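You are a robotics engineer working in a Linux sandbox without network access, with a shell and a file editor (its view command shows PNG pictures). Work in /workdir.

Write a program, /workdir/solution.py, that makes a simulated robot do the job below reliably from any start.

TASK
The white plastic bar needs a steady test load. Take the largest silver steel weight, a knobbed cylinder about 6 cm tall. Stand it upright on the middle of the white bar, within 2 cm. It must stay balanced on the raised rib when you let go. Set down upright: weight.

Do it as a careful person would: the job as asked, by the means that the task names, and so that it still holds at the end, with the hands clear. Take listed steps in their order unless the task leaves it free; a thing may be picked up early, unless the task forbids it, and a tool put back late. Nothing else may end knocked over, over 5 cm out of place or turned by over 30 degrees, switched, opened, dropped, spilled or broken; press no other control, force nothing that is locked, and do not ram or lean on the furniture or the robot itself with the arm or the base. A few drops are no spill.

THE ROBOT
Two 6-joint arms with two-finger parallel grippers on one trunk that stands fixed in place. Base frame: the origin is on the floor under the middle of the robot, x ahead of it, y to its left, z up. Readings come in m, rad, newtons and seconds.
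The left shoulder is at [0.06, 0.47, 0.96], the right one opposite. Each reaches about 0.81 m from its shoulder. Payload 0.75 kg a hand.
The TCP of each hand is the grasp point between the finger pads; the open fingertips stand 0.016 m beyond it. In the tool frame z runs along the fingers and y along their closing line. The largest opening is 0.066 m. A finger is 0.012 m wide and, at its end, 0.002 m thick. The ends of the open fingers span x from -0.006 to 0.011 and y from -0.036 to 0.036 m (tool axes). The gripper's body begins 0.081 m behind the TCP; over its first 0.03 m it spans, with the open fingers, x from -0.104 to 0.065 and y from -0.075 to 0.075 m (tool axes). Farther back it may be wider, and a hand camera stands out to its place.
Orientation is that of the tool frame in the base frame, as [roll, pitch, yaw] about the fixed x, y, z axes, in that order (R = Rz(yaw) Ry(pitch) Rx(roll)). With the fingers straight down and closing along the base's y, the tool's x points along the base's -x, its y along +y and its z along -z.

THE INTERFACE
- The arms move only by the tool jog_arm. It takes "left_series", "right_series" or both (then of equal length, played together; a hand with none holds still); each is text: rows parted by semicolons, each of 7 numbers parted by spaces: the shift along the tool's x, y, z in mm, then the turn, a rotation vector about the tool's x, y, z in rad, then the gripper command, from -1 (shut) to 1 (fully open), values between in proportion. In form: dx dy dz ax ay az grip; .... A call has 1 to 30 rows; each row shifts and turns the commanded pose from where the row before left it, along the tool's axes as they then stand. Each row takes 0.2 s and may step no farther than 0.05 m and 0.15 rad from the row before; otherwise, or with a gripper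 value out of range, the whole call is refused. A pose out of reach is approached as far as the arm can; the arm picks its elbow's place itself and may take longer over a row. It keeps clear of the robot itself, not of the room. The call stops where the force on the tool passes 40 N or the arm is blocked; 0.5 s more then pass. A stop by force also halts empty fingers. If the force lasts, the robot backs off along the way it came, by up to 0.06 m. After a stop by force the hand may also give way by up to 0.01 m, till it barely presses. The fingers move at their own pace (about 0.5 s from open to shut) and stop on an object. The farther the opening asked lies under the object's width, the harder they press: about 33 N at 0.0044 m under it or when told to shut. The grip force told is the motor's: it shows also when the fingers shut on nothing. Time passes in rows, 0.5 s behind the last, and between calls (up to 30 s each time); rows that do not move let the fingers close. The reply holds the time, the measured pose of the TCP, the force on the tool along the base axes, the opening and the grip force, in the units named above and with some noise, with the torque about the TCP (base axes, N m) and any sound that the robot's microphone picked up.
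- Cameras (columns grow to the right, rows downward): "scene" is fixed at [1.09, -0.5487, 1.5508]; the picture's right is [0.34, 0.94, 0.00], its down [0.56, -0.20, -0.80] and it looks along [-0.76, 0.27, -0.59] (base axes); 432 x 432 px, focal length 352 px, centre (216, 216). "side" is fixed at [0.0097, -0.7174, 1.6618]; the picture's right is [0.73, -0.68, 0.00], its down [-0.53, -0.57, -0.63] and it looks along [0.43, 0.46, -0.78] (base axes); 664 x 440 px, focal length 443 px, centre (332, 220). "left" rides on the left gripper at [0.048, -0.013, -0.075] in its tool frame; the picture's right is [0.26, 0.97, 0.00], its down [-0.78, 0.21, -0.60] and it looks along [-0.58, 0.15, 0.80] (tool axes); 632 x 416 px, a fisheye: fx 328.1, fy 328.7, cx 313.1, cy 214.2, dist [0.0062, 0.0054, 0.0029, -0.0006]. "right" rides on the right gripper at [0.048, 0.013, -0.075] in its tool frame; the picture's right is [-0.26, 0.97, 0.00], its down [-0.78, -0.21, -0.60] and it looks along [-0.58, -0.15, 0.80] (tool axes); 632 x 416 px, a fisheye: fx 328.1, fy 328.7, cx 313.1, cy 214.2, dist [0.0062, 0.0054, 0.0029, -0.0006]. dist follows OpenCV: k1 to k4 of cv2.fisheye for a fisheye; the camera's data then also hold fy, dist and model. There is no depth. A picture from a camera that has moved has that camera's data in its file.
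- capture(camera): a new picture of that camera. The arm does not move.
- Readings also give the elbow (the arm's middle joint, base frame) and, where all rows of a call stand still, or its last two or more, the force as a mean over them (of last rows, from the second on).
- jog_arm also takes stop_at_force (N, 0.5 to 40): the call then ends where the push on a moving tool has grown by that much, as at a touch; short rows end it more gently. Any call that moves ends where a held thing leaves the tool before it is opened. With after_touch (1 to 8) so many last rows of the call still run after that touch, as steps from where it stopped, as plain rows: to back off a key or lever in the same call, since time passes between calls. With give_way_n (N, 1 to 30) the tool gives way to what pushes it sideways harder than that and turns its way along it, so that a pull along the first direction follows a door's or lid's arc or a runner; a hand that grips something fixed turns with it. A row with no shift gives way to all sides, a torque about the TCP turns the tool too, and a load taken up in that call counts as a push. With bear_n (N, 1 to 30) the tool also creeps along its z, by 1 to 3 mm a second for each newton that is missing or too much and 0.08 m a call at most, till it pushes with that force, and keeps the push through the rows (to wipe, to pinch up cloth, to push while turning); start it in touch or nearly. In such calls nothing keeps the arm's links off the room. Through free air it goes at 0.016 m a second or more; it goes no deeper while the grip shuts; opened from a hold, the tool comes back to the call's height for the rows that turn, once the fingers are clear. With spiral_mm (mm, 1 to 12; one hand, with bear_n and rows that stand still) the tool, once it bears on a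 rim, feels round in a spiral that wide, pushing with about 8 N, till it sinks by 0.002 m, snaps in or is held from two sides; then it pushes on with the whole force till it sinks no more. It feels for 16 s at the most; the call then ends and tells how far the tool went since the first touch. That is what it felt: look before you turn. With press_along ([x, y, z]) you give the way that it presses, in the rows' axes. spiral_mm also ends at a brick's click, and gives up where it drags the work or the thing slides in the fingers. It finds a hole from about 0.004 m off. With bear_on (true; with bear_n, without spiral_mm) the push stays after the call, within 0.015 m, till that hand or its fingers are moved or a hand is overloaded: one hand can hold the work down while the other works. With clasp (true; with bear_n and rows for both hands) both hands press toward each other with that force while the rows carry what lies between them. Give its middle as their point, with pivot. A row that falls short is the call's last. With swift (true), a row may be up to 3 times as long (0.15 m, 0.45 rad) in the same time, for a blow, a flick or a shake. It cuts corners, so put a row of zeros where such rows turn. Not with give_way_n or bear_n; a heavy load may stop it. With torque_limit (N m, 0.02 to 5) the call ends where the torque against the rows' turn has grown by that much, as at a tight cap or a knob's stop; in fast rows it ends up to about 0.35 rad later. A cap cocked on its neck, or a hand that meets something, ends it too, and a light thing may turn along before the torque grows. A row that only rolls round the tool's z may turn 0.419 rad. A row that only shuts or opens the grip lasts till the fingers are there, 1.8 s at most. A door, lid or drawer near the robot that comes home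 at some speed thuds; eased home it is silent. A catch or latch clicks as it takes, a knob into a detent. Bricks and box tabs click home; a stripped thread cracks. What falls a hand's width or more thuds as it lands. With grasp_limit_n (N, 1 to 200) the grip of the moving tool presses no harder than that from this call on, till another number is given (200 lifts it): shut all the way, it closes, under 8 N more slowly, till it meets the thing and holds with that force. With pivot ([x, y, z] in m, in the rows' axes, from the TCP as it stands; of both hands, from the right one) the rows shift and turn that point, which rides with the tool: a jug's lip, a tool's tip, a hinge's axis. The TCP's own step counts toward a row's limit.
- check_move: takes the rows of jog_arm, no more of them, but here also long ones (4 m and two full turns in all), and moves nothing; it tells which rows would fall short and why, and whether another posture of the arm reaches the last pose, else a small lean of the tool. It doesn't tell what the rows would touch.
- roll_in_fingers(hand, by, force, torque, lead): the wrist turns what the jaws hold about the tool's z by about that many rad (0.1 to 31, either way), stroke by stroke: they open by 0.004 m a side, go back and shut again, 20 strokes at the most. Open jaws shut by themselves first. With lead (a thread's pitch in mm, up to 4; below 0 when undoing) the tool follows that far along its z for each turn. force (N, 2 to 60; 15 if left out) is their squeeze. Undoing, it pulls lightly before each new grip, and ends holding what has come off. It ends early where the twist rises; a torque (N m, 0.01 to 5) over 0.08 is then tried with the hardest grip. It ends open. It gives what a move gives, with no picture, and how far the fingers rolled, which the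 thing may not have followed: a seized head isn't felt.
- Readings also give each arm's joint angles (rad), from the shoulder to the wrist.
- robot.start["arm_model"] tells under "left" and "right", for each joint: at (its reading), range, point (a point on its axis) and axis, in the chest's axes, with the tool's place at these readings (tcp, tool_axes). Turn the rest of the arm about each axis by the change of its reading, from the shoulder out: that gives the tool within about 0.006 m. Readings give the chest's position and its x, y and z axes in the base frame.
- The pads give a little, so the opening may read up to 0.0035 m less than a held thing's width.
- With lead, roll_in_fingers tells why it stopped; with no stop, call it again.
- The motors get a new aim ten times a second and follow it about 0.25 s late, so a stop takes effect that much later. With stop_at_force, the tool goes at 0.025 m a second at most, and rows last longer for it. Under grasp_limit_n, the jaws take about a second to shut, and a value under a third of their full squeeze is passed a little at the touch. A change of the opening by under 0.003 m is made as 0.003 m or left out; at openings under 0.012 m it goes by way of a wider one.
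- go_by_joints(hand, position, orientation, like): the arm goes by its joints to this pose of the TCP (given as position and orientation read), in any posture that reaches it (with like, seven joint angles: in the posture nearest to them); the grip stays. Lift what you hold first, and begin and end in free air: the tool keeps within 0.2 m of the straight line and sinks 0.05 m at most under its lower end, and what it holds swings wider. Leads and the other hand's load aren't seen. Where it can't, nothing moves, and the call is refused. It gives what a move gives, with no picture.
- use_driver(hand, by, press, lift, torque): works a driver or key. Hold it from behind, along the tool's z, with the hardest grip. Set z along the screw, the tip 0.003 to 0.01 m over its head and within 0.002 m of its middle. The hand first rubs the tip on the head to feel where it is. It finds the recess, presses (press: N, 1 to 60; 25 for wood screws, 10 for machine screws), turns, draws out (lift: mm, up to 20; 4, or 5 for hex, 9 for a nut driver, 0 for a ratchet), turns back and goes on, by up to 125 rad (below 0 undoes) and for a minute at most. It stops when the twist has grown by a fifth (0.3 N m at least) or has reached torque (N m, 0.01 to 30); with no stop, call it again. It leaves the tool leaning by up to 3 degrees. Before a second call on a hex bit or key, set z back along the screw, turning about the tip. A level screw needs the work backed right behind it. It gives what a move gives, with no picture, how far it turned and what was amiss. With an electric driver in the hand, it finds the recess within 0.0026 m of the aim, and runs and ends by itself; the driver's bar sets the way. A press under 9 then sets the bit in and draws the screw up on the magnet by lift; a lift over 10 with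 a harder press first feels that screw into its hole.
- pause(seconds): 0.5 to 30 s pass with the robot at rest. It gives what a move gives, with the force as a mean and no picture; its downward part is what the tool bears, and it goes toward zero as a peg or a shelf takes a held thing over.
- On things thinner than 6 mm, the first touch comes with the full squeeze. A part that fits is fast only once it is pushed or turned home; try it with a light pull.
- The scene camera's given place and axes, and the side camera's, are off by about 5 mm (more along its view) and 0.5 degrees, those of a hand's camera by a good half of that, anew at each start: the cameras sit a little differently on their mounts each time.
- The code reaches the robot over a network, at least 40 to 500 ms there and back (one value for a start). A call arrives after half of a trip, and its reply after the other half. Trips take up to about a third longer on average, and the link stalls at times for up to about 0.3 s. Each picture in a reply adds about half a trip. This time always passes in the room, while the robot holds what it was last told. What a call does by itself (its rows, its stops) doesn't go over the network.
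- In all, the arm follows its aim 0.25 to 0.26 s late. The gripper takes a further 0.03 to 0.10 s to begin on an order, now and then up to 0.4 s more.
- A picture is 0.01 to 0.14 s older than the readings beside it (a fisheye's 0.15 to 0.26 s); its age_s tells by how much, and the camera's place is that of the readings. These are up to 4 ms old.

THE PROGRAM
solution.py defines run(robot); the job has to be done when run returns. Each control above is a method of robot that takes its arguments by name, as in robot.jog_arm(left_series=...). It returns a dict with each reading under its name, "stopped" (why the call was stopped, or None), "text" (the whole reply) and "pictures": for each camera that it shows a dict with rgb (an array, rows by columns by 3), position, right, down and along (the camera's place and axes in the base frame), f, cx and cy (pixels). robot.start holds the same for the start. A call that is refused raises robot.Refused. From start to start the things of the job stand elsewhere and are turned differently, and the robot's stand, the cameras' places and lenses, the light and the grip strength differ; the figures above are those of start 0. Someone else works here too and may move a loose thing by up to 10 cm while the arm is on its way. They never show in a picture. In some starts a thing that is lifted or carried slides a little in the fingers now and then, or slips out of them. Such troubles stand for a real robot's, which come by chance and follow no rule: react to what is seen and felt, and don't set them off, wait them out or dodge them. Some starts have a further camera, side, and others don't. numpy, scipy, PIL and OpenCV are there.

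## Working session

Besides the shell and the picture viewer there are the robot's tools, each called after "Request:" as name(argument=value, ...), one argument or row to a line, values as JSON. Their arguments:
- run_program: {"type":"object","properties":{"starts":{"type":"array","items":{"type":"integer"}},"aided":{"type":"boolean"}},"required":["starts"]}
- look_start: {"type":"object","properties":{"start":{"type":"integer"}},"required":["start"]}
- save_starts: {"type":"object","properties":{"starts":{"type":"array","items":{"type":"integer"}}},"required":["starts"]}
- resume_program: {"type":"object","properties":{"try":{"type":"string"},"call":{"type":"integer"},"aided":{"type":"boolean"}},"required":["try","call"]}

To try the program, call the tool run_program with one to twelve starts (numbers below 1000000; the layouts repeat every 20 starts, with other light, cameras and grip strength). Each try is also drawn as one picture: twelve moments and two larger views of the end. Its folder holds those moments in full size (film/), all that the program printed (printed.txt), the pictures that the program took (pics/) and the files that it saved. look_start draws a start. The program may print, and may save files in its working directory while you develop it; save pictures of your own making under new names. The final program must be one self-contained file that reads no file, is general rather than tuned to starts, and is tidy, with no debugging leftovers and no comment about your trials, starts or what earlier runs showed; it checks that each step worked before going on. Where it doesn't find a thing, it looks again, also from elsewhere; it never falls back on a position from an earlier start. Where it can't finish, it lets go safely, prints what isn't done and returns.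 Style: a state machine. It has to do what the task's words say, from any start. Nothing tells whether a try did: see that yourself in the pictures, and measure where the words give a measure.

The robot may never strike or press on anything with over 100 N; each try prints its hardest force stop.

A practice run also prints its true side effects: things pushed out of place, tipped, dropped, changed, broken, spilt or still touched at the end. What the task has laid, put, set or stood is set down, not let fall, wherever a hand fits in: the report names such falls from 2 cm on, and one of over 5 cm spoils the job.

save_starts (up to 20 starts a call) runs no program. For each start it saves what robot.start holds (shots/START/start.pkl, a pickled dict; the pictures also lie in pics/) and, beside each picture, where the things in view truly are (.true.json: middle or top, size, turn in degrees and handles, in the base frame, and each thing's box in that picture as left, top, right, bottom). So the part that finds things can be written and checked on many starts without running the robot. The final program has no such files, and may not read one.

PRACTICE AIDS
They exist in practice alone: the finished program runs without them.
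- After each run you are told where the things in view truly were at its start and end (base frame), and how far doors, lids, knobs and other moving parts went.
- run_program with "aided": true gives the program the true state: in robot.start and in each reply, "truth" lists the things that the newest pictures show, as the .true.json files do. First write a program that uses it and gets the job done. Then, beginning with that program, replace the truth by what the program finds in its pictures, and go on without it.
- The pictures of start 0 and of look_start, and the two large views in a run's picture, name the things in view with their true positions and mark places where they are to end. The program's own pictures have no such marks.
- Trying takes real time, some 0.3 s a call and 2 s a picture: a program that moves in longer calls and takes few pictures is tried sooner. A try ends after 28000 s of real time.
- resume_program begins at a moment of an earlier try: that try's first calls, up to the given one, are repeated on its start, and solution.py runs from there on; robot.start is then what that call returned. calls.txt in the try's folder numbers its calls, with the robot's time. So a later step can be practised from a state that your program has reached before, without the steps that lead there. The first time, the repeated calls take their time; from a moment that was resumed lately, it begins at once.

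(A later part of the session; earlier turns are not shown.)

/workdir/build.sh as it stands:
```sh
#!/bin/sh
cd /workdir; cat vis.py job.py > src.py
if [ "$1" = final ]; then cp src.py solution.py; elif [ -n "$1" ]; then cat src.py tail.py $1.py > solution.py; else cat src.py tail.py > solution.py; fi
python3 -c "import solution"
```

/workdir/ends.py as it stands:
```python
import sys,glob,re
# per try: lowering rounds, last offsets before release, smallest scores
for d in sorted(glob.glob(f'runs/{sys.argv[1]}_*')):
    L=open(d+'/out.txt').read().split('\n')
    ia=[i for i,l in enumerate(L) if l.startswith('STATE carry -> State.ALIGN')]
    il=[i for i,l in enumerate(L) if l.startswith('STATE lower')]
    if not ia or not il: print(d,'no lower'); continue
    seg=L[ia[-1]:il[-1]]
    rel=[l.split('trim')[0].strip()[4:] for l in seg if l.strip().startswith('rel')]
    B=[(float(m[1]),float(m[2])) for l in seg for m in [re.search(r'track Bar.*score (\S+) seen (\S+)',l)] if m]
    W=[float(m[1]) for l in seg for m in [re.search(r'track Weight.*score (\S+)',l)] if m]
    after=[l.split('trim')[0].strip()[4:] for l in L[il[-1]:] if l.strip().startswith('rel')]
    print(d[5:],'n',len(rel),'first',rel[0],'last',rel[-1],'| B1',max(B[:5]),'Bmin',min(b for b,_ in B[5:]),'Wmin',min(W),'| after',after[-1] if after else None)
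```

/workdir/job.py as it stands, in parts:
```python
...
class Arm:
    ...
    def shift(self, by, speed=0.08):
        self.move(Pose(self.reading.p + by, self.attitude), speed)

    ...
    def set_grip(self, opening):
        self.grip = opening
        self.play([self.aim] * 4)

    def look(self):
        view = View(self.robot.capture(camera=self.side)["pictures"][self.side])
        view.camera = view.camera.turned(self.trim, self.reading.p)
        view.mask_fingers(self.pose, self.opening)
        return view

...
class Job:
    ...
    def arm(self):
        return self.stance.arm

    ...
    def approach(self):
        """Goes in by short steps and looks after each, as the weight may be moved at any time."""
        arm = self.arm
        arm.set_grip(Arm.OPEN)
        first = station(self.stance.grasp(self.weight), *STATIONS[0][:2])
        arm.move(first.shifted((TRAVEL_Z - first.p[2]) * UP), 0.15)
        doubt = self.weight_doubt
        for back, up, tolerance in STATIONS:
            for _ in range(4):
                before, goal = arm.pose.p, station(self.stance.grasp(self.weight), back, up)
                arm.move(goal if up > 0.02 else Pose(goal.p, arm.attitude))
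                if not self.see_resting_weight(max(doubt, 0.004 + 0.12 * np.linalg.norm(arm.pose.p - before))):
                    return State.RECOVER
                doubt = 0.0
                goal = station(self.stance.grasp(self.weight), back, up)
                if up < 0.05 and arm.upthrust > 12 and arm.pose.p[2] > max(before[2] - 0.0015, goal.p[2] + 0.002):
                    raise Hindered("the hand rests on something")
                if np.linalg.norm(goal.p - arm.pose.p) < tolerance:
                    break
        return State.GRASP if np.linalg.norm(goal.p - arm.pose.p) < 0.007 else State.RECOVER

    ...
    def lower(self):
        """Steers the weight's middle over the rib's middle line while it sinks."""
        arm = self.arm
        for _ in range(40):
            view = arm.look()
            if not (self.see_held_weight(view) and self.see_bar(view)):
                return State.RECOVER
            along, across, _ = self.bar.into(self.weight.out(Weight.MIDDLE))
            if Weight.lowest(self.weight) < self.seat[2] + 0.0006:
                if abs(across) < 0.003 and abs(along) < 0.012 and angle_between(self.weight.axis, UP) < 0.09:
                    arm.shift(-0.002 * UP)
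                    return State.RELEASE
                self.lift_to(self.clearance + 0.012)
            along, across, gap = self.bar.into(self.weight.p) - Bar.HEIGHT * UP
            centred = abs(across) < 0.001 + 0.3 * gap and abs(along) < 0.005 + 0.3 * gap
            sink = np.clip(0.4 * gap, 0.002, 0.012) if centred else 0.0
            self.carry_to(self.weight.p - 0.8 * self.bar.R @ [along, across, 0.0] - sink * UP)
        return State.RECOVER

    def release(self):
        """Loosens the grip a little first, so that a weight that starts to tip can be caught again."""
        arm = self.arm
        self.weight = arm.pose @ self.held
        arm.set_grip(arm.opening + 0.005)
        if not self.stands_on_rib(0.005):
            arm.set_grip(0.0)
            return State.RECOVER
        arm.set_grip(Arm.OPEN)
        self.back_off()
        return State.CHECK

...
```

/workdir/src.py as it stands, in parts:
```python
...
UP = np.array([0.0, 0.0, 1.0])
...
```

Request:
run_program(
  starts=[334,354,374,321,325,331,338,340],
)

```text
start 334: the program ran to its end; ended at 107 s after 59 calls; force stops 0; side effects: none; picture: runs/024_start334/film.png
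truly, at the start (base frame, m): 500 g test weight middle [0.53, -0.22, 0.831], turned -90.0 degrees; white bar middle [0.55, -0.02, 0.818], turned -90.0 degrees; plus jog button middle [0.642, 0.173, 0.856], slid to -0.0 (shut 0.0, open 0.004); minus jog button middle [0.642, 0.213, 0.856], slid to -0.0 (shut 0.0, open 0.004); meter switch middle [0.663, -0.367, 0.857], turned to 60.0 degrees (shut 0.0, open 60.0)
truly, at the end (base frame, m): 500 g test weight middle [0.548, -0.021, 0.868], turned -75.0 degrees; white bar middle [0.55, -0.02, 0.818], turned -90.0 degrees; log button middle [0.637, -0.435, 0.852], slid to -0.0 (shut 0.0, open 0.004); go button middle [0.642, 0.337, 0.856], slid to -0.0 (shut 0.0, open 0.004); unit dial middle [0.663, -0.503, 0.857], turned to -40.0 degrees (shut -40.0, open 40.0); thin bar middle [0.65, 0.485, 0.818], turned -87.0 degrees; home button middle [0.642, 0.297, 0.856], slid to -0.0 (shut 0.0, open 0.004); meter switch middle [0.663, -0.367, 0.857], turned to 60.0 degrees (shut 0.0, open 60.0); clear button middle [0.675, -0.457, 0.852], slid to -0.0 (shut 0.0, open 0.004); tare button middle [0.675, -0.413, 0.852], slid to -0.0 (shut 0.0, open 0.004); sweep button middle [0.642, 0.257, 0.856], slid to -0.0 (shut 0.0, open 0.004); drive switch middle [0.689, 0.333, 0.861], turned to 60.0 degrees (shut 0.0, open 60.0); 20 g test weight middle [0.64, -0.613, 0.819], turned -90.0 degrees; 50 g test weight middle [0.64, -0.641, 0.822], turned -90.0 degrees; round bar middle [0.655, 0.645, 0.818], turned -96.0 degrees; speed dial middle [0.689, 0.273, 0.861], turned to 40.0 degrees (shut -40.0, open 40.0)
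truly, parts that move: plus jog button slides from 0 (shut) to 4 (open) mm: -0 at the start, -0 to -0 on the way, -0 at the end; minus jog button slides from 0 (shut) to 4 (open) mm: -0 at the start, -0 to -0 on the way, -0 at the end; meter switch turns from 0 (shut) to 60 (open) degrees: 60 at the start, 60 to 60 on the way, 60 at the end; go button slides from 0 (shut) to 4 (open) mm: -0 at the start, -0 to -0 on the way, -0 at the end; home button slides from 0 (shut) to 4 (open) mm: -0 at the start, -0 to -0 on the way, -0 at the end; sweep button slides from 0 (shut) to 4 (open) mm: -0 at the start, -0 to -0 on the way, -0 at the end; drive switch turns from 0 (shut) to 60 (open) degrees: 60 at the start, 60 to 60 on the way, 60 at the end; speed dial turns from -40 (shut) to 40 (open) degrees: 40 at the start, 40 to 40 on the way, 40 at the end
The weight stands on the middle of the rib.
survey plan(r50/-12) approach grasp carry align lower release check

start 354: the program ran to its end; ended at 435 s after 255 calls; force stops 0; side effects: none; picture: runs/024_start354/film.png
truly, at the start (base frame, m): 500 g test weight middle [0.53, -0.22, 0.831], turned -90.0 degrees; white bar middle [0.55, -0.02, 0.818], turned -90.0 degrees; plus jog button middle [0.642, 0.173, 0.856], slid to -0.0 (shut 0.0, open 0.004); minus jog button middle [0.642, 0.213, 0.856], slid to -0.0 (shut 0.0, open 0.004); stop knob middle [0.693, 0.149, 0.879], slid to 0.0 (shut 0.0, open 0.008); sweep button middle [0.642, 0.257, 0.856], slid to -0.0 (shut 0.0, open 0.004); home button middle [0.642, 0.297, 0.856], slid to -0.0 (shut 0.0, open 0.004); meter switch middle [0.663, -0.367, 0.857], turned to 60.0 degrees (shut 0.0, open 60.0); log button middle [0.637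, -0.435, 0.852], slid to -0.0 (shut 0.0, open 0.004); speed dial middle [0.689, 0.273, 0.861], turned to 40.0 degrees (shut -40.0, open 40.0); go button middle [0.642, 0.337, 0.856], slid to -0.0 (shut 0.0, open 0.004); angle dial middle [0.731, 0.207, 0.861], turned to 120.0 degrees (shut -120.0, open 120.0)
truly, at the end (base frame, m): 500 g test weight middle [0.55, -0.02, 0.868], turned -123.0 degrees; white bar middle [0.55, -0.02, 0.818], turned -90.0 degrees; log button middle [0.637, -0.435, 0.852], slid to -0.0 (shut 0.0, open 0.004); go button middle [0.642, 0.337, 0.856], slid to -0.0 (shut 0.0, open 0.004); unit dial middle [0.663, -0.503, 0.857], turned to -40.0 degrees (shut -40.0, open 40.0); thin bar middle [0.65, 0.485, 0.818], turned -87.0 degrees; home button middle [0.642, 0.297, 0.856], slid to -0.0 (shut 0.0, open 0.004); clear button middle [0.675, -0.457, 0.852], slid to -0.0 (shut 0.0, open 0.004); meter switch middle [0.663, -0.367, 0.857], turned to 60.0 degrees (shut 0.0, open 60.0); tare button middle [0.675, -0.413, 0.852], slid to -0.0 (shut 0.0, open 0.004); drive switch middle [0.689, 0.333, 0.861], turned to 60.0 degrees (shut 0.0, open 60.0); sweep button middle [0.642, 0.257, 0.856], slid to -0.0 (shut 0.0, open 0.004); 20 g test weight middle [0.64, -0.613, 0.819], turned -90.0 degrees; 50 g test weight middle [0.64, -0.641, 0.822], turned -90.0 degrees; round bar middle [0.655, 0.645, 0.818], turned -96.0 degrees; speed dial middle [0.689, 0.273, 0.861], turned to 40.0 degrees (shut -40.0, open 40.0)
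truly, parts that move: plus jog button slides from 0 (shut) to 4 (open) mm: -0 at the start, -0 to -0 on the way, -0 at the end; minus jog button slides from 0 (shut) to 4 (open) mm: -0 at the start, -0 to -0 on the way, -0 at the end; stop knob slides from 0 (shut) to 8 (open) mm: 0 at the start, 0 to 0 on the way, 0 at the end; sweep button slides from 0 (shut) to 4 (open) mm: -0 at the start, -0 to -0 on the way, -0 at the end; home button slides from 0 (shut) to 4 (open) mm: -0 at the start, -0 to -0 on the way, -0 at the end; meter switch turns from 0 (shut) to 60 (open) degrees: 60 at the start, 60 to 60 on the way, 60 at the end; log button slides from 0 (shut) to 4 (open) mm: -0 at the start, -0 to -0 on the way, -0 at the end; speed dial turns from -40 (shut) to 40 (open) degrees: 40 at the start, 40 to 40 on the way, 40 at the end
Hindered while trying to carry the weight: stopped in row 9 (right hand): the held thing left the tool; the commanded pose is now the measured one
The weight stands on the middle of the rib.
survey plan(r50/-12) approach grasp carry recover put_back set_aside plan(r50/-12) approach grasp carry recover survey plan(r lean-50) approach recover survey plan(r lean-50) approach grasp turn_up set_aside plan(r lean40) approach grasp turn_up set_aside plan(r50/-12) approach grasp carry align lower release check

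start 374: the program ran to its end; ended at 142 s after 81 calls; force stops 0; side effects: none; picture: runs/024_start374/film.png
truly, at the start (base frame, m): 500 g test weight middle [0.53, -0.22, 0.831], turned -90.0 degrees; white bar middle [0.55, -0.02, 0.818], turned -90.0 degrees; meter switch middle [0.663, -0.367, 0.857], turned to 60.0 degrees (shut 0.0, open 60.0); log button middle [0.637, -0.435, 0.852], slid to -0.0 (shut 0.0, open 0.004); tare button middle [0.675, -0.413, 0.852], slid to -0.0 (shut 0.0, open 0.004); clear button middle [0.675, -0.457, 0.852], slid to -0.0 (shut 0.0, open 0.004); plus jog button middle [0.642, 0.173, 0.856], slid to -0.0 (shut 0.0, open 0.004)
truly, at the end (base frame, m): 500 g test weight middle [0.549, -0.02, 0.868], turned -83.0 degrees; white bar middle [0.55, -0.02, 0.818], turned -90.0 degrees; log button middle [0.637, -0.435, 0.852], slid to -0.0 (shut 0.0, open 0.004); go button middle [0.642, 0.337, 0.856], slid to -0.0 (shut 0.0, open 0.004); unit dial middle [0.663, -0.503, 0.857], turned to -40.0 degrees (shut -40.0, open 40.0); thin bar middle [0.65, 0.485, 0.818], turned -87.0 degrees; clear button middle [0.675, -0.457, 0.852], slid to -0.0 (shut 0.0, open 0.004); meter switch middle [0.663, -0.367, 0.857], turned to 60.0 degrees (shut 0.0, open 60.0); tare button middle [0.675, -0.413, 0.852], slid to -0.0 (shut 0.0, open 0.004); sweep button middle [0.642, 0.257, 0.856], slid to -0.0 (shut 0.0, open 0.004); drive switch middle [0.689, 0.333, 0.861], turned to 60.0 degrees (shut 0.0, open 60.0); 20 g test weight middle [0.64, -0.613, 0.819], turned -90.0 degrees; 50 g test weight middle [0.64, -0.641, 0.822], turned -90.0 degrees; round bar middle [0.655, 0.645, 0.818], turned -96.0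 degrees; speed dial middle [0.689, 0.273, 0.861], turned to 40.0 degrees (shut -40.0, open 40.0); minus jog button middle [0.642, 0.213, 0.856], slid to -0.0 (shut 0.0, open 0.004)
truly, parts that move: meter switch turns from 0 (shut) to 60 (open) degrees: 60 at the start, 60 to 60 on the way, 60 at the end; log button slides from 0 (shut) to 4 (open) mm: -0 at the start, -0 to -0 on the way, -0 at the end; tare button slides from 0 (shut) to 4 (open) mm: -0 at the start, -0 to -0 on the way, -0 at the end; clear button slides from 0 (shut) to 4 (open) mm: -0 at the start, -0 to -0 on the way, -0 at the end; plus jog button slides from 0 (shut) to 4 (open) mm: -0 at the start, -0 to -0 on the way, -0 at the end; go button slides from 0 (shut) to 4 (open) mm: -0 at the start, -0 to -0 on the way, -0 at the end; home button slides from 0 (shut) to 4 (open) mm: -0 at the start, -0 to -0 on the way, -0 at the end; sweep button slides from 0 (shut) to 4 (open) mm: -0 at the start, -0 to -0 on the way, -0 at the end
The weight stands on the middle of the rib.
survey plan(r50/-12) approach recover survey plan(r50/-12) approach grasp carry align lower release check

start 321: the program ran to its end; ended at 180 s after 95 calls; force stops 0; side effects: none; picture: runs/024_start321/film.png
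truly, at the start (base frame, m): 500 g test weight middle [0.43, -0.12, 0.831], turned -90.0 degrees; white bar middle [0.45, 0.08, 0.818], turned -90.0 degrees; plus jog button middle [0.542, 0.273, 0.856], slid to -0.0 (shut 0.0, open 0.004); meter switch middle [0.563, -0.267, 0.857], turned to 60.0 degrees (shut 0.0, open 60.0); stop knob middle [0.593, 0.249, 0.879], slid to 0.0 (shut 0.0, open 0.008); log button middle [0.537, -0.335, 0.852], slid to -0.0 (shut 0.0, open 0.004); minus jog button middle [0.542, 0.313, 0.856], slid to -0.0 (shut 0.0, open 0.004); tare button middle [0.575, -0.313, 0.852], slid to -0.0 (shut 0.0, open 0.004); sweep button middle [0.542, 0.357, 0.856], slid to -0.0 (shut 0.0, open 0.004); clear button middle [0.575, -0.357, 0.852], slid to -0.0 (shut 0.0, open 0.004); rubber tip middle [0.695, -0.175, 0.937], turned -90.0 degrees; turntable middle [0.704, 0.0, 0.909], turned to 90.0 degrees (shut 0.0, open 90.0); angle dial middle [0.631, 0.307, 0.861], turned to 120.0 degrees (shut -120.0, open 120.0); unit dial middle [0.563, -0.403, 0.857], turned to -40.0 degrees (shut -40.0, open 40.0); home button middle [0.542, 0.397, 0.856], slid to -0.0 (shut 0.0, open 0.004); force plate middle [0.722, 0.0, 0.937], slid to -0.0 (shut 0.0, open 0.0)
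truly, at the end (base frame, m): 500 g test weight middle [0.451, 0.082, 0.868], turned -65.0 degrees; white bar middle [0.45, 0.08, 0.818], turned -90.0 degrees; sweep button middle [0.542, 0.357, 0.856], slid to -0.0 (shut 0.0, open 0.004); unit dial middle [0.563, -0.403, 0.857], turned to -40.0 degrees (shut -40.0, open 40.0); log button middle [0.537, -0.335, 0.852], slid to -0.0 (shut 0.0, open 0.004); minus jog button middle [0.542, 0.313, 0.856], slid to -0.0 (shut 0.0, open 0.004); 20 g test weight middle [0.54, -0.513, 0.819], turned -90.0 degrees; 50 g test weight middle [0.54, -0.541, 0.822], turned -90.0 degrees; 100 g test weight middle [0.54, -0.575, 0.826], turned -90.0 degrees; clear button middle [0.575, -0.357, 0.852], slid to -0.0 (shut 0.0, open 0.004); plus jog button middle [0.542, 0.273, 0.856], slid to -0.0 (shut 0.0, open 0.004); weight block middle [0.54, -0.569, 0.808], turned -90.0 degrees; 200 g test weight middle [0.54, -0.615, 0.831], turned -90.0 degrees; tare button middle [0.575, -0.313, 0.852], slid to -0.0 (shut 0.0, open 0.004); meter switch middle [0.563, -0.267, 0.857], turned to 60.0 degrees (shut 0.0, open 60.0); stop knob middle [0.593, 0.249, 0.879], slid to 0.0 (shut 0.0, open 0.008)
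truly, parts that move: plus jog button slides from 0 (shut) to 4 (open) mm: -0 at the start, -0 to -0 on the way, -0 at the end; meter switch turns from 0 (shut) to 60 (open) degrees: 60 at the start, 60 to 60 on the way, 60 at the end; stop knob slides from 0 (shut) to 8 (open) mm: 0 at the start, 0 to 0 on the way, 0 at the end; log button slides from 0 (shut) to 4 (open) mm: -0 at the start, -0 to -0 on the way, -0 at the end; minus jog button slides from 0 (shut) to 4 (open) mm: -0 at the start, -0 to -0 on the way, -0 at the end; tare button slides from 0 (shut) to 4 (open) mm: -0 at the start, -0 to -0 on the way, -0 at the end; sweep button slides from 0 (shut) to 4 (open) mm: -0 at the start, -0 to -0 on the way, -0 at the end; clear button slides from 0 (shut) to 4 (open) mm: -0 at the start, -0 to -0 on the way, -0 at the end
The weight stands on the middle of the rib.
survey plan(r30/0 relay) approach grasp carry set_aside plan(l50/-12) approach grasp carry align lower release check

start 325: the program ran to its end; ended at 230 s after 144 calls; force stops 0; side effects: none; picture: runs/024_start325/film.png
truly, at the start (base frame, m): 500 g test weight middle [0.43, -0.17, 0.831], turned -90.0 degrees; white bar middle [0.45, 0.03, 0.818], turned -90.0 degrees; meter switch middle [0.563, -0.317, 0.857], turned to 60.0 degrees (shut 0.0, open 60.0); log button middle [0.537, -0.385, 0.852], slid to -0.0 (shut 0.0, open 0.004); tare button middle [0.575, -0.363, 0.852], slid to -0.0 (shut 0.0, open 0.004); rubber tip middle [0.695, -0.225, 0.937], turned -90.0 degrees; touch probe middle [0.695, -0.225, 0.872], turned -90.0 degrees; turntable middle [0.704, -0.05, 0.909], turned to 90.0 degrees (shut 0.0, open 90.0); probe stand middle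 [0.695, -0.225, 0.827], turned -90.0 degrees; plus jog button middle [0.542, 0.223, 0.856], slid to -0.0 (shut 0.0, open 0.004); force plate middle [0.722, -0.05, 0.937], slid to -0.0 (shut 0.0, open 0.0); stop knob middle [0.593, 0.199, 0.879], slid to 0.0 (shut 0.0, open 0.008); minus jog button middle [0.542, 0.263, 0.856], slid to -0.0 (shut 0.0, open 0.004); sweep button middle [0.542, 0.307, 0.856], slid to -0.0 (shut 0.0, open 0.004)
truly, at the end (base frame, m): 500 g test weight middle [0.45, 0.031, 0.868], turned -56.0 degrees; white bar middle [0.45, 0.03, 0.818], turned -90.0 degrees; go button middle [0.542, 0.387, 0.856], slid to -0.0 (shut 0.0, open 0.004); log button middle [0.537, -0.385, 0.852], slid to -0.0 (shut 0.0, open 0.004); unit dial middle [0.563, -0.453, 0.857], turned to -40.0 degrees (shut -40.0, open 40.0); home button middle [0.542, 0.347, 0.856], slid to -0.0 (shut 0.0, open 0.004); clear button middle [0.575, -0.407, 0.852], slid to -0.0 (shut 0.0, open 0.004); drive switch middle [0.589, 0.383, 0.861], turned to 60.0 degrees (shut 0.0, open 60.0); sweep button middle [0.542, 0.307, 0.856], slid to -0.0 (shut 0.0, open 0.004); thin bar middle [0.55, 0.535, 0.818], turned -87.0 degrees; tare button middle [0.575, -0.363, 0.852], slid to -0.0 (shut 0.0, open 0.004); 20 g test weight middle [0.54, -0.563, 0.819], turned -90.0 degrees; meter switch middle [0.563, -0.317, 0.857], turned to 60.0 degrees (shut 0.0, open 60.0); speed dial middle [0.589, 0.323, 0.861], turned to 40.0 degrees (shut -40.0, open 40.0); 50 g test weight middle [0.54, -0.591, 0.822], turned -90.0 degrees; minus jog button middle [0.542, 0.263, 0.856], slid to -0.0 (shut 0.0, open 0.004)
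truly, parts that move: meter switch turns from 0 (shut) to 60 (open) degrees: 60 at the start, 60 to 60 on the way, 60 at the end; log button slides from 0 (shut) to 4 (open) mm: -0 at the start, -0 to -0 on the way, -0 at the end; tare button slides from 0 (shut) to 4 (open) mm: -0 at the start, -0 to -0 on the way, -0 at the end; turntable turns from 0 (shut) to 90 (open) degrees: 90 at the start, 90 to 90 on the way, 90 at the end; plus jog button slides from 0 (shut) to 4 (open) mm: -0 at the start, -0 to -0 on the way, -0 at the end; force plate slides from 0 (shut) to 0 (open) mm: -0 at the start, -0 to -0 on the way, -0 at the end; stop knob slides from 0 (shut) to 8 (open) mm: 0 at the start, 0 to 0 on the way, 0 at the end; minus jog button slides from 0 (shut) to 4 (open) mm: -0 at the start, -0 to -0 on the way, -0 at the end
The weight stands on the middle of the rib.
survey plan(r30/0 relay) approach grasp carry set_aside plan(l45/-12) approach recover survey plan(r30/0 relay) approach grasp carry set_aside plan(l45/-12) approach grasp carry align lower release check

start 331: the program ran to its end; ended at 159 s after 95 calls; force stops 0; side effects: none; picture: runs/024_start331/film.png
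truly, at the start (base frame, m): 500 g test weight middle [0.53, -0.07, 0.831], turned -90.0 degrees; white bar middle [0.55, 0.13, 0.818], turned -90.0 degrees; meter switch middle [0.663, -0.217, 0.857], turned to 60.0 degrees (shut 0.0, open 60.0); log button middle [0.637, -0.285, 0.852], slid to -0.0 (shut 0.0, open 0.004); plus jog button middle [0.642, 0.323, 0.856], slid to -0.0 (shut 0.0, open 0.004); tare button middle [0.675, -0.263, 0.852], slid to -0.0 (shut 0.0, open 0.004); minus jog button middle [0.642, 0.363, 0.856], slid to -0.0 (shut 0.0, open 0.004); stop knob middle [0.693, 0.299, 0.879], slid to 0.0 (shut 0.0, open 0.008); clear button middle [0.675, -0.307, 0.852], slid to -0.0 (shut 0.0, open 0.004); unit dial middle [0.663, -0.353, 0.857], turned to -40.0 degrees (shut -40.0, open 40.0); sweep button middle [0.642, 0.407, 0.856], slid to -0.0 (shut 0.0, open 0.004)
truly, at the end (base frame, m): 500 g test weight middle [0.554, 0.127, 0.868], turned -67.0 degrees; white bar middle [0.55, 0.129, 0.818], turned -90.0 degrees; home button middle [0.642, 0.447, 0.856], slid to -0.0 (shut 0.0, open 0.004); sweep button middle [0.642, 0.407, 0.856], slid to -0.0 (shut 0.0, open 0.004); minus jog button middle [0.642, 0.363, 0.856], slid to -0.0 (shut 0.0, open 0.004); plus jog button middle [0.642, 0.323, 0.856], slid to -0.0 (shut 0.0, open 0.004); 50 g test weight middle [0.64, -0.491, 0.822], turned -90.0 degrees; 100 g test weight middle [0.64, -0.525, 0.826], turned -90.0 degrees; 20 g test weight middle [0.64, -0.463, 0.819], turned -90.0 degrees; 200 g test weight middle [0.64, -0.565, 0.831], turned -90.0 degrees; unit dial middle [0.663, -0.353, 0.857], turned to -40.0 degrees (shut -40.0, open 40.0); weight block middle [0.64, -0.519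, 0.808], turned -90.0 degrees; log button middle [0.637, -0.285, 0.852], slid to -0.0 (shut 0.0, open 0.004); stop knob middle [0.693, 0.299, 0.879], slid to 0.0 (shut 0.0, open 0.008); clear button middle [0.675, -0.307, 0.852], slid to -0.0 (shut 0.0, open 0.004); angle dial middle [0.731, 0.357, 0.861], turned to 120.0 degrees (shut -120.0, open 120.0)
truly, parts that move: meter switch turns from 0 (shut) to 60 (open) degrees: 60 at the start, 60 to 60 on the way, 60 at the end; log button slides from 0 (shut) to 4 (open) mm: -0 at the start, -0 to -0 on the way, -0 at the end; plus jog button slides from 0 (shut) to 4 (open) mm: -0 at the start, -0 to -0 on the way, -0 at the end; tare button slides from 0 (shut) to 4 (open) mm: -0 at the start, -0 to -0 on the way, -0 at the end; minus jog button slides from 0 (shut) to 4 (open) mm: -0 at the start, -0 to -0 on the way, -0 at the end; stop knob slides from 0 (shut) to 8 (open) mm: 0 at the start, 0 to 0 on the way, 0 at the end; clear button slides from 0 (shut) to 4 (open) mm: -0 at the start, -0 to -0 on the way, -0 at the end; unit dial turns from -40 (shut) to 40 (open) degrees: -40 at the start, -40 to -40 on the way, -40 at the end
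The weight stands on the middle of the rib.
survey plan(r50/-12 relay) approach grasp carry recover put_back set_aside plan(l50/-12) approach grasp carry align lower release check

start 338: the program ran to its end; ended at 99 s after 62 calls; force stops 0; side effects: none; picture: runs/024_start338/film.png
truly, at the start (base frame, m): 500 g test weight middle [0.43, -0.02, 0.831], turned -90.0 degrees; white bar middle [0.45, 0.18, 0.818], turned -90.0 degrees; meter switch middle [0.563, -0.167, 0.857], turned to 60.0 degrees (shut 0.0, open 60.0); log button middle [0.537, -0.235, 0.852], slid to -0.0 (shut 0.0, open 0.004); tare button middle [0.575, -0.213, 0.852], slid to -0.0 (shut 0.0, open 0.004); plus jog button middle [0.542, 0.373, 0.856], slid to -0.0 (shut 0.0, open 0.004); stop knob middle [0.593, 0.349, 0.879], slid to 0.0 (shut 0.0, open 0.008); minus jog button middle [0.542, 0.413, 0.856], slid to -0.0 (shut 0.0, open 0.004); clear button middle [0.575, -0.257, 0.852], slid to -0.0 (shut 0.0, open 0.004); unit dial middle [0.563, -0.303, 0.857], turned to -40.0 degrees (shut -40.0, open 40.0); sweep button middle [0.542, 0.457, 0.856], slid to -0.0 (shut 0.0, open 0.004); rubber tip middle [0.695, -0.075, 0.937], turned -90.0 degrees; home button middle [0.542, 0.497, 0.856], slid to -0.0 (shut 0.0, open 0.004); touch probe middle [0.695, -0.075, 0.872], turned -90.0 degrees; speed dial middle [0.589, 0.473, 0.861], turned to 40.0 degrees (shut -40.0, open 40.0); angle dial middle [0.631, 0.407, 0.861], turned to 120.0 degrees (shut -120.0, open 120.0)
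truly, at the end (base frame, m): 500 g test weight middle [0.448, 0.18, 0.868], turned -73.0 degrees; white bar middle [0.45, 0.18, 0.818], turned -90.0 degrees; sweep button middle [0.542, 0.457, 0.856], slid to -0.0 (shut 0.0, open 0.004); home button middle [0.542, 0.497, 0.856], slid to -0.0 (shut 0.0, open 0.004); minus jog button middle [0.542, 0.413, 0.856], slid to -0.0 (shut 0.0, open 0.004); go button middle [0.542, 0.537, 0.856], slid to -0.0 (shut 0.0, open 0.004); 100 g test weight middle [0.54, -0.475, 0.826], turned -90.0 degrees; 200 g test weight middle [0.54, -0.515, 0.831], turned -90.0 degrees; plus jog button middle [0.542, 0.373, 0.856], slid to -0.0 (shut 0.0, open 0.004); 50 g test weight middle [0.54, -0.441, 0.822], turned -90.0 degrees; 20 g test weight middle [0.54, -0.413, 0.819], turned -90.0 degrees; weight block middle [0.54, -0.469, 0.808], turned -90.0 degrees; speed dial middle [0.589, 0.473, 0.861], turned to 40.0 degrees (shut -40.0, open 40.0); drive switch middle [0.589, 0.533, 0.861], turned to 60.0 degrees (shut 0.0, open 60.0); stop knob middle [0.593, 0.349, 0.879], slid to 0.0 (shut 0.0, open 0.008); unit dial middle [0.563, -0.303, 0.857], turned to -40.0 degrees (shut -40.0, open 40.0)
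truly, parts that move: meter switch turns from 0 (shut) to 60 (open) degrees: 60 at the start, 60 to 60 on the way, 60 at the end; log button slides from 0 (shut) to 4 (open) mm: -0 at the start, -0 to -0 on the way, -0 at the end; tare button slides from 0 (shut) to 4 (open) mm: -0 at the start, -0 to -0 on the way, -0 at the end; plus jog button slides from 0 (shut) to 4 (open) mm: -0 at the start, -0 to -0 on the way, -0 at the end; stop knob slides from 0 (shut) to 8 (open) mm: 0 at the start, 0 to 0 on the way, 0 at the end; minus jog button slides from 0 (shut) to 4 (open) mm: -0 at the start, -0 to -0 on the way, -0 at the end; clear button slides from 0 (shut) to 4 (open) mm: -0 at the start, -0 to -0 on the way, -0 at the end; unit dial turns from -40 (shut) to 40 (open) degrees: -40 at the start, -40 to -40 on the way, -40 at the end
The weight stands on the middle of the rib.
survey plan(l50/12) approach grasp carry align lower release check

start 340: the program ran to its end; ended at 207 s after 117 calls; force stops 0; side effects: none; picture: runs/024_start340/film.png
truly, at the start (base frame, m): 500 g test weight middle [0.53, -0.12, 0.831], turned -90.0 degrees; white bar middle [0.55, 0.08, 0.818], turned -90.0 degrees; plus jog button middle [0.642, 0.273, 0.856], slid to -0.0 (shut 0.0, open 0.004); minus jog button middle [0.642, 0.313, 0.856], slid to -0.0 (shut 0.0, open 0.004); stop knob middle [0.693, 0.249, 0.879], slid to 0.0 (shut 0.0, open 0.008); sweep button middle [0.642, 0.357, 0.856], slid to -0.0 (shut 0.0, open 0.004); meter switch middle [0.663, -0.267, 0.857], turned to 60.0 degrees (shut 0.0, open 60.0); log button middle [0.637, -0.335, 0.852], slid to -0.0 (shut 0.0, open 0.004); home button middle [0.642, 0.397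, 0.856], slid to -0.0 (shut 0.0, open 0.004)
truly, at the end (base frame, m): 500 g test weight middle [0.55, 0.083, 0.868], turned -59.0 degrees; white bar middle [0.55, 0.08, 0.818], turned -90.0 degrees; go button middle [0.642, 0.437, 0.856], slid to -0.0 (shut 0.0, open 0.004); home button middle [0.642, 0.397, 0.856], slid to -0.0 (shut 0.0, open 0.004); sweep button middle [0.642, 0.357, 0.856], slid to -0.0 (shut 0.0, open 0.004); unit dial middle [0.663, -0.403, 0.857], turned to -40.0 degrees (shut -40.0, open 40.0); log button middle [0.637, -0.335, 0.852], slid to -0.0 (shut 0.0, open 0.004); 20 g test weight middle [0.64, -0.513, 0.819], turned -90.0 degrees; minus jog button middle [0.642, 0.313, 0.856], slid to -0.0 (shut 0.0, open 0.004); 50 g test weight middle [0.64, -0.541, 0.822], turned -90.0 degrees; drive switch middle [0.689, 0.433, 0.861], turned to 60.0 degrees (shut 0.0, open 60.0); 100 g test weight middle [0.64, -0.575, 0.826], turned -90.0 degrees; speed dial middle [0.689, 0.373, 0.861], turned to 40.0 degrees (shut -40.0, open 40.0); 200 g test weight middle [0.64, -0.615, 0.831], turned -90.0 degrees; weight block middle [0.64, -0.569, 0.808], turned -90.0 degrees; clear button middle [0.675, -0.357, 0.852], slid to -0.0 (shut 0.0, open 0.004)
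truly, parts that move: plus jog button slides from 0 (shut) to 4 (open) mm: -0 at the start, -0 to -0 on the way, -0 at the end; minus jog button slides from 0 (shut) to 4 (open) mm: -0 at the start, -0 to -0 on the way, -0 at the end; stop knob slides from 0 (shut) to 8 (open) mm: 0 at the start, 0 to 0 on the way, 0 at the end; sweep button slides from 0 (shut) to 4 (open) mm: -0 at the start, -0 to -0 on the way, -0 at the end; meter switch turns from 0 (shut) to 60 (open) degrees: 60 at the start, 60 to 60 on the way, 60 at the end; log button slides from 0 (shut) to 4 (open) mm: -0 at the start, -0 to -0 on the way, -0 at the end; home button slides from 0 (shut) to 4 (open) mm: -0 at the start, -0 to -0 on the way, -0 at the end; go button slides from 0 (shut) to 4 (open) mm: -0 at the start, -0 to -0 on the way, -0 at the end
The weight stands on the middle of the rib.
survey plan(r50/-12 relay) approach recover survey plan(r50/-12 relay) approach grasp carry set_aside plan(l50/12) approach grasp carry align lower release check
```

```bash
cd /workdir && python3 ends.py 024 | cut -c9-; python3 lg.py 024_start331 | awk '/STATE carry -> State.ALIGN/{f=1} f' | sed -E 's/( B\.[0-9]+\/[.0-9]+~[0-9]+){4}//' | cut -c1-140 | head -24
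```

```text
t321 n 9 first [14.5, 2.7, 27.5] tilt 3.2 last [0.2, 0.8, 1.0] tilt 1.5 | B1 (0.86, 0.36) Bmin 0.67 Wmin 0.65 | after [1.4, -1.7, -0.4] tilt 0.8
t325 n 10 first [12.8, -3.0, 29.0] tilt 1.9 last [2.3, -0.2, -0.2] tilt 0.1 | B1 (0.77, 0.34) Bmin 0.7 Wmin 0.58 | after [-0.5, -1.6, -0.7] tilt 0.2
t331 n 6 first [-17.9, 10.4, 29.0] tilt 1.1 last [0.8, 0.9, 0.9] tilt 0.9 | B1 (0.86, 0.37) Bmin 0.6 Wmin 0.65 | after [-4.4, -4.6, -0.1] tilt 1.0
t334 n 7 first [-22.4, -3.4, 11.0] tilt 3.8 last [0.5, 1.0, 0.9] tilt 1.2 | B1 (0.73, 0.54) Bmin 0.67 Wmin 0.55 | after [-1.2, -0.1, -1.1] tilt 1.1
t338 n 11 first [11.0, 11.8, 27.6] tilt 4.0 last [0.7, 2.3, 0.3] tilt 0.9 | B1 (0.65, 0.48) Bmin 0.54 Wmin 0.55 | after [-2.5, 0.1, -1.4] tilt 1.5
t340 n 8 first [21.5, 2.4, 23.4] tilt 2.6 last [-0.3, -0.9, 0.6] tilt 2.0 | B1 (0.82, 0.4) Bmin 0.62 Wmin 0.63 | after [2.5, -1.6, -0.8] tilt 0.5
t354 n 11 first [-17.5, -4.9, 16.1] tilt 3.3 last [0.7, 1.4, -0.1] tilt 0.4 | B1 (0.75, 0.41) Bmin 0.74 Wmin 0.55 | after [0.4, -0.3, -0.5] tilt 0.6
t374 n 10 first [-21.2, -2.7, 11.8] tilt 3.7 last [-0.2, -0.2, -0.2] tilt 1.3 | B1 (0.73, 0.54) Bmin 0.66 Wmin 0.54 | after [-0.3, 0.1, -1.0] tilt 1.0
71 STATE carry -> State.ALIGN
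72  | p34c75 W.65~0 h[1,0,-1] B.83/.37~28 rel[-17.9,10.4,29]1.1°
73 l [0.556,0.153,0.896] miss[-1,0,4] lead[2,2,-1] rot[-0,-0,-0] F[1,-1,-0] | p35c77 W.68~0 h[0,-0,-1] B.80/.43~2 rel[-0.7,1.9,19.2]1.3°
74 STATE align -> State.LOWER
75  | p36c78 W.69~0 h[1,0,-1] B.77/.44~0 rel[-0.5,2,18.8]1.2°
76 l [0.556,0.154,0.886] miss[-1,1,-2] lead[3,1,1] rot[-0,0,0] F[-2,1,2] | p37c80 W.69~0 h[1,-0,-1] B.73/.51~0 rel[0.7,1.2,10.4]0.5°
77 l [0.556,0.154,0.88] miss[-1,1,-3] lead[4,0,3] rot[0,0,-0] F[-9,6,2] | p38c82 W.67~0 h[0,0,-1] B.63/.57~0 rel[1.3,1.7,3.6]0.8°
78 l [0.557,0.154,0.877] miss[-0,1,-1] lead[4,-1,4] rot[0,0,0] F[-11,6,5] | p39c84 W.69~0 h[0,0,-1] B.60/.60~0 rel[0.8,0.9,0.9]0.9°
79 l [0.56,0.152,0.88] miss[3,-2,6] lead[1,1,-1] rot[-1,-1,0] F[1,-1,0]
80 STATE lower -> State.RELEASE
81 grip 0.0424 -> 0.0425 0.1 | p40c87 W.66~5 B.64/.50~1 rel[-4.5,-3.7,0.4]1.4°
82 grip 0.066 -> 0.0659 0.1
83 l [0.556,0.154,0.884] miss[-2,2,-18] lead[5,-1,19] rot[1,2,0] F[1,-2,-7]
84 l [0.558,0.154,0.903] miss[2,-0,-0] lead[3,-1,19] rot[0,0,-0] F[2,-2,-7]
85 l [0.516,0.195,0.942] miss[4,-2,9] lead[-0,1,10] rot[-0,-1,-0] F[11,-7,-6]
86 STATE release -> State.CHECK
87  | p41c93 W.64~1 W.64~7 W.64~7 W.64~7 W.64~6 B.78/.32~5 rel[-4.4,-4.6,-0.1]1.0°
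88 STATE check -> State.DONE
89 l [0.515,0.197,0.979] miss[-2,3,-5] lead[1,-2,15] rot[0,0,0] F[1,-3,-8]
90 l [0.363,0.469,1.088] miss[3,-1,8] lead[-1,0,7] rot[-0,-0,-1] F[3,-1,-9]
```

```bash
cd /workdir && export OMP_NUM_THREADS=1 && python3 jf.py 024_start331 | grep " H " | tail -7 | cut -c1-100; echo; python3 jf.py 023_start319 | grep " H " | tail -8 | cut -c1-100; echo;  python3 jf.py 023_start314 | grep " H " | tail -5 | cut -c1-100
```

```text
l H dq    -0   -22    -3    -9     4     6 | lead    -1   -49    -5    33    -8   -31 | tau   -80   
l H dq  -200   -49    99   310   -21  -305 | lead    -2   -48     8    42    -8   -43 | tau    14   
l H dq   -33    17    12   103    -5  -109 | lead    -2     2     1    27    -8   -25 | tau    50   
l H dq    -1    17     2    71    -5   -60 | lead    -2     3    -7   -17    -7    10 | tau    77   
l H dq     0    13    -1     4    -1   -17 | lead    -2     1   -10     9    -5   -13 | tau    19   
l H dq     0     8    -1    46    -2   -49 | lead    -2     1    -9    51    -1   -52 | tau    60  -
l H dq    -1     2     0   146     5  -143 | lead    -2     4    -4   -17     0    14 | tau    32   

l H dq     2     8     1   -45     3    51 | lead    -2     5    -9     3    -3   -10 | tau  -102   
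l H dq    -2    18    -3    43    -3   -50 | lead    -4     4   -11   -14    -8     7 | tau    23   
l H dq    -1     9    -2   -29   -10    31 | lead    -1     4   -10   -17   -14    12 | tau     3   
l H dq     0     3    -2    20   -20   -15 | lead    -1     5    -4   -32    -6    22 | tau    83   
l H dq     1     3     3   -25     2    18 | lead    -1     3    -6   -25     4    18 | tau   -17   
l H dq    -1     1    -0    17    11   -16 | lead    -0     3    -4   -34    -4    28 | tau    75   
l H dq     2     3     2   -50    -9    55 | lead    -1     3     1     4   -11   -13 | tau   -69   
l H dq    -2     3     0    62   -12   -71 | lead    -3     8     4    -7   -11     1 | tau    52  -

r H dq     6    -2    10   -32    -0    35 | lead     4   -60    -2    -1    -8    -6 | tau   127   
r H dq     0    -1     3     9   -11   -11 | lead     3    -3    -6    -5    -1    -3 | tau    32   
r H dq     1     6    -0    -2     8    -1 | lead     3    -2   -12    -9     0     5 | tau  -184   
r H dq    -1     3    -2     8     0    -4 | lead     3    -2   -13   -38    -2    36 | tau  -224   
r H dq     2     8    -4   -93    -0    98 | lead     3    -4    -1   -23   -12    19 | tau   -99   
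```

```bash
cd /workdir && export OMP_NUM_THREADS=1 && python3 - <<'E'
s=open('job.py').read()
def rep(a,b,n=1):
    global s
    assert s.count(a)==n,(s.count(a),a); s=s.replace(a,b)
rep("                    arm.shift(-0.002 * UP)\n","")
rep("abs(across) < 0.003 and abs(along) < 0.012 and","abs(across) < 0.0025 and abs(along) < 0.012 and")
rep('''        arm = self.arm
        for _ in range(40):
            view = arm.look()''','''        for _ in range(40):
            view = self.arm.look()''')
rep('''        self.weight = arm.pose @ self.held
        arm.set_grip(arm.opening + 0.005)''','''        arm.set_grip(arm.opening + 0.005)''')
open('job.py','w').write(s)
E
./build.sh && cp job.py job_v6.py
```

```text
(no output)
```

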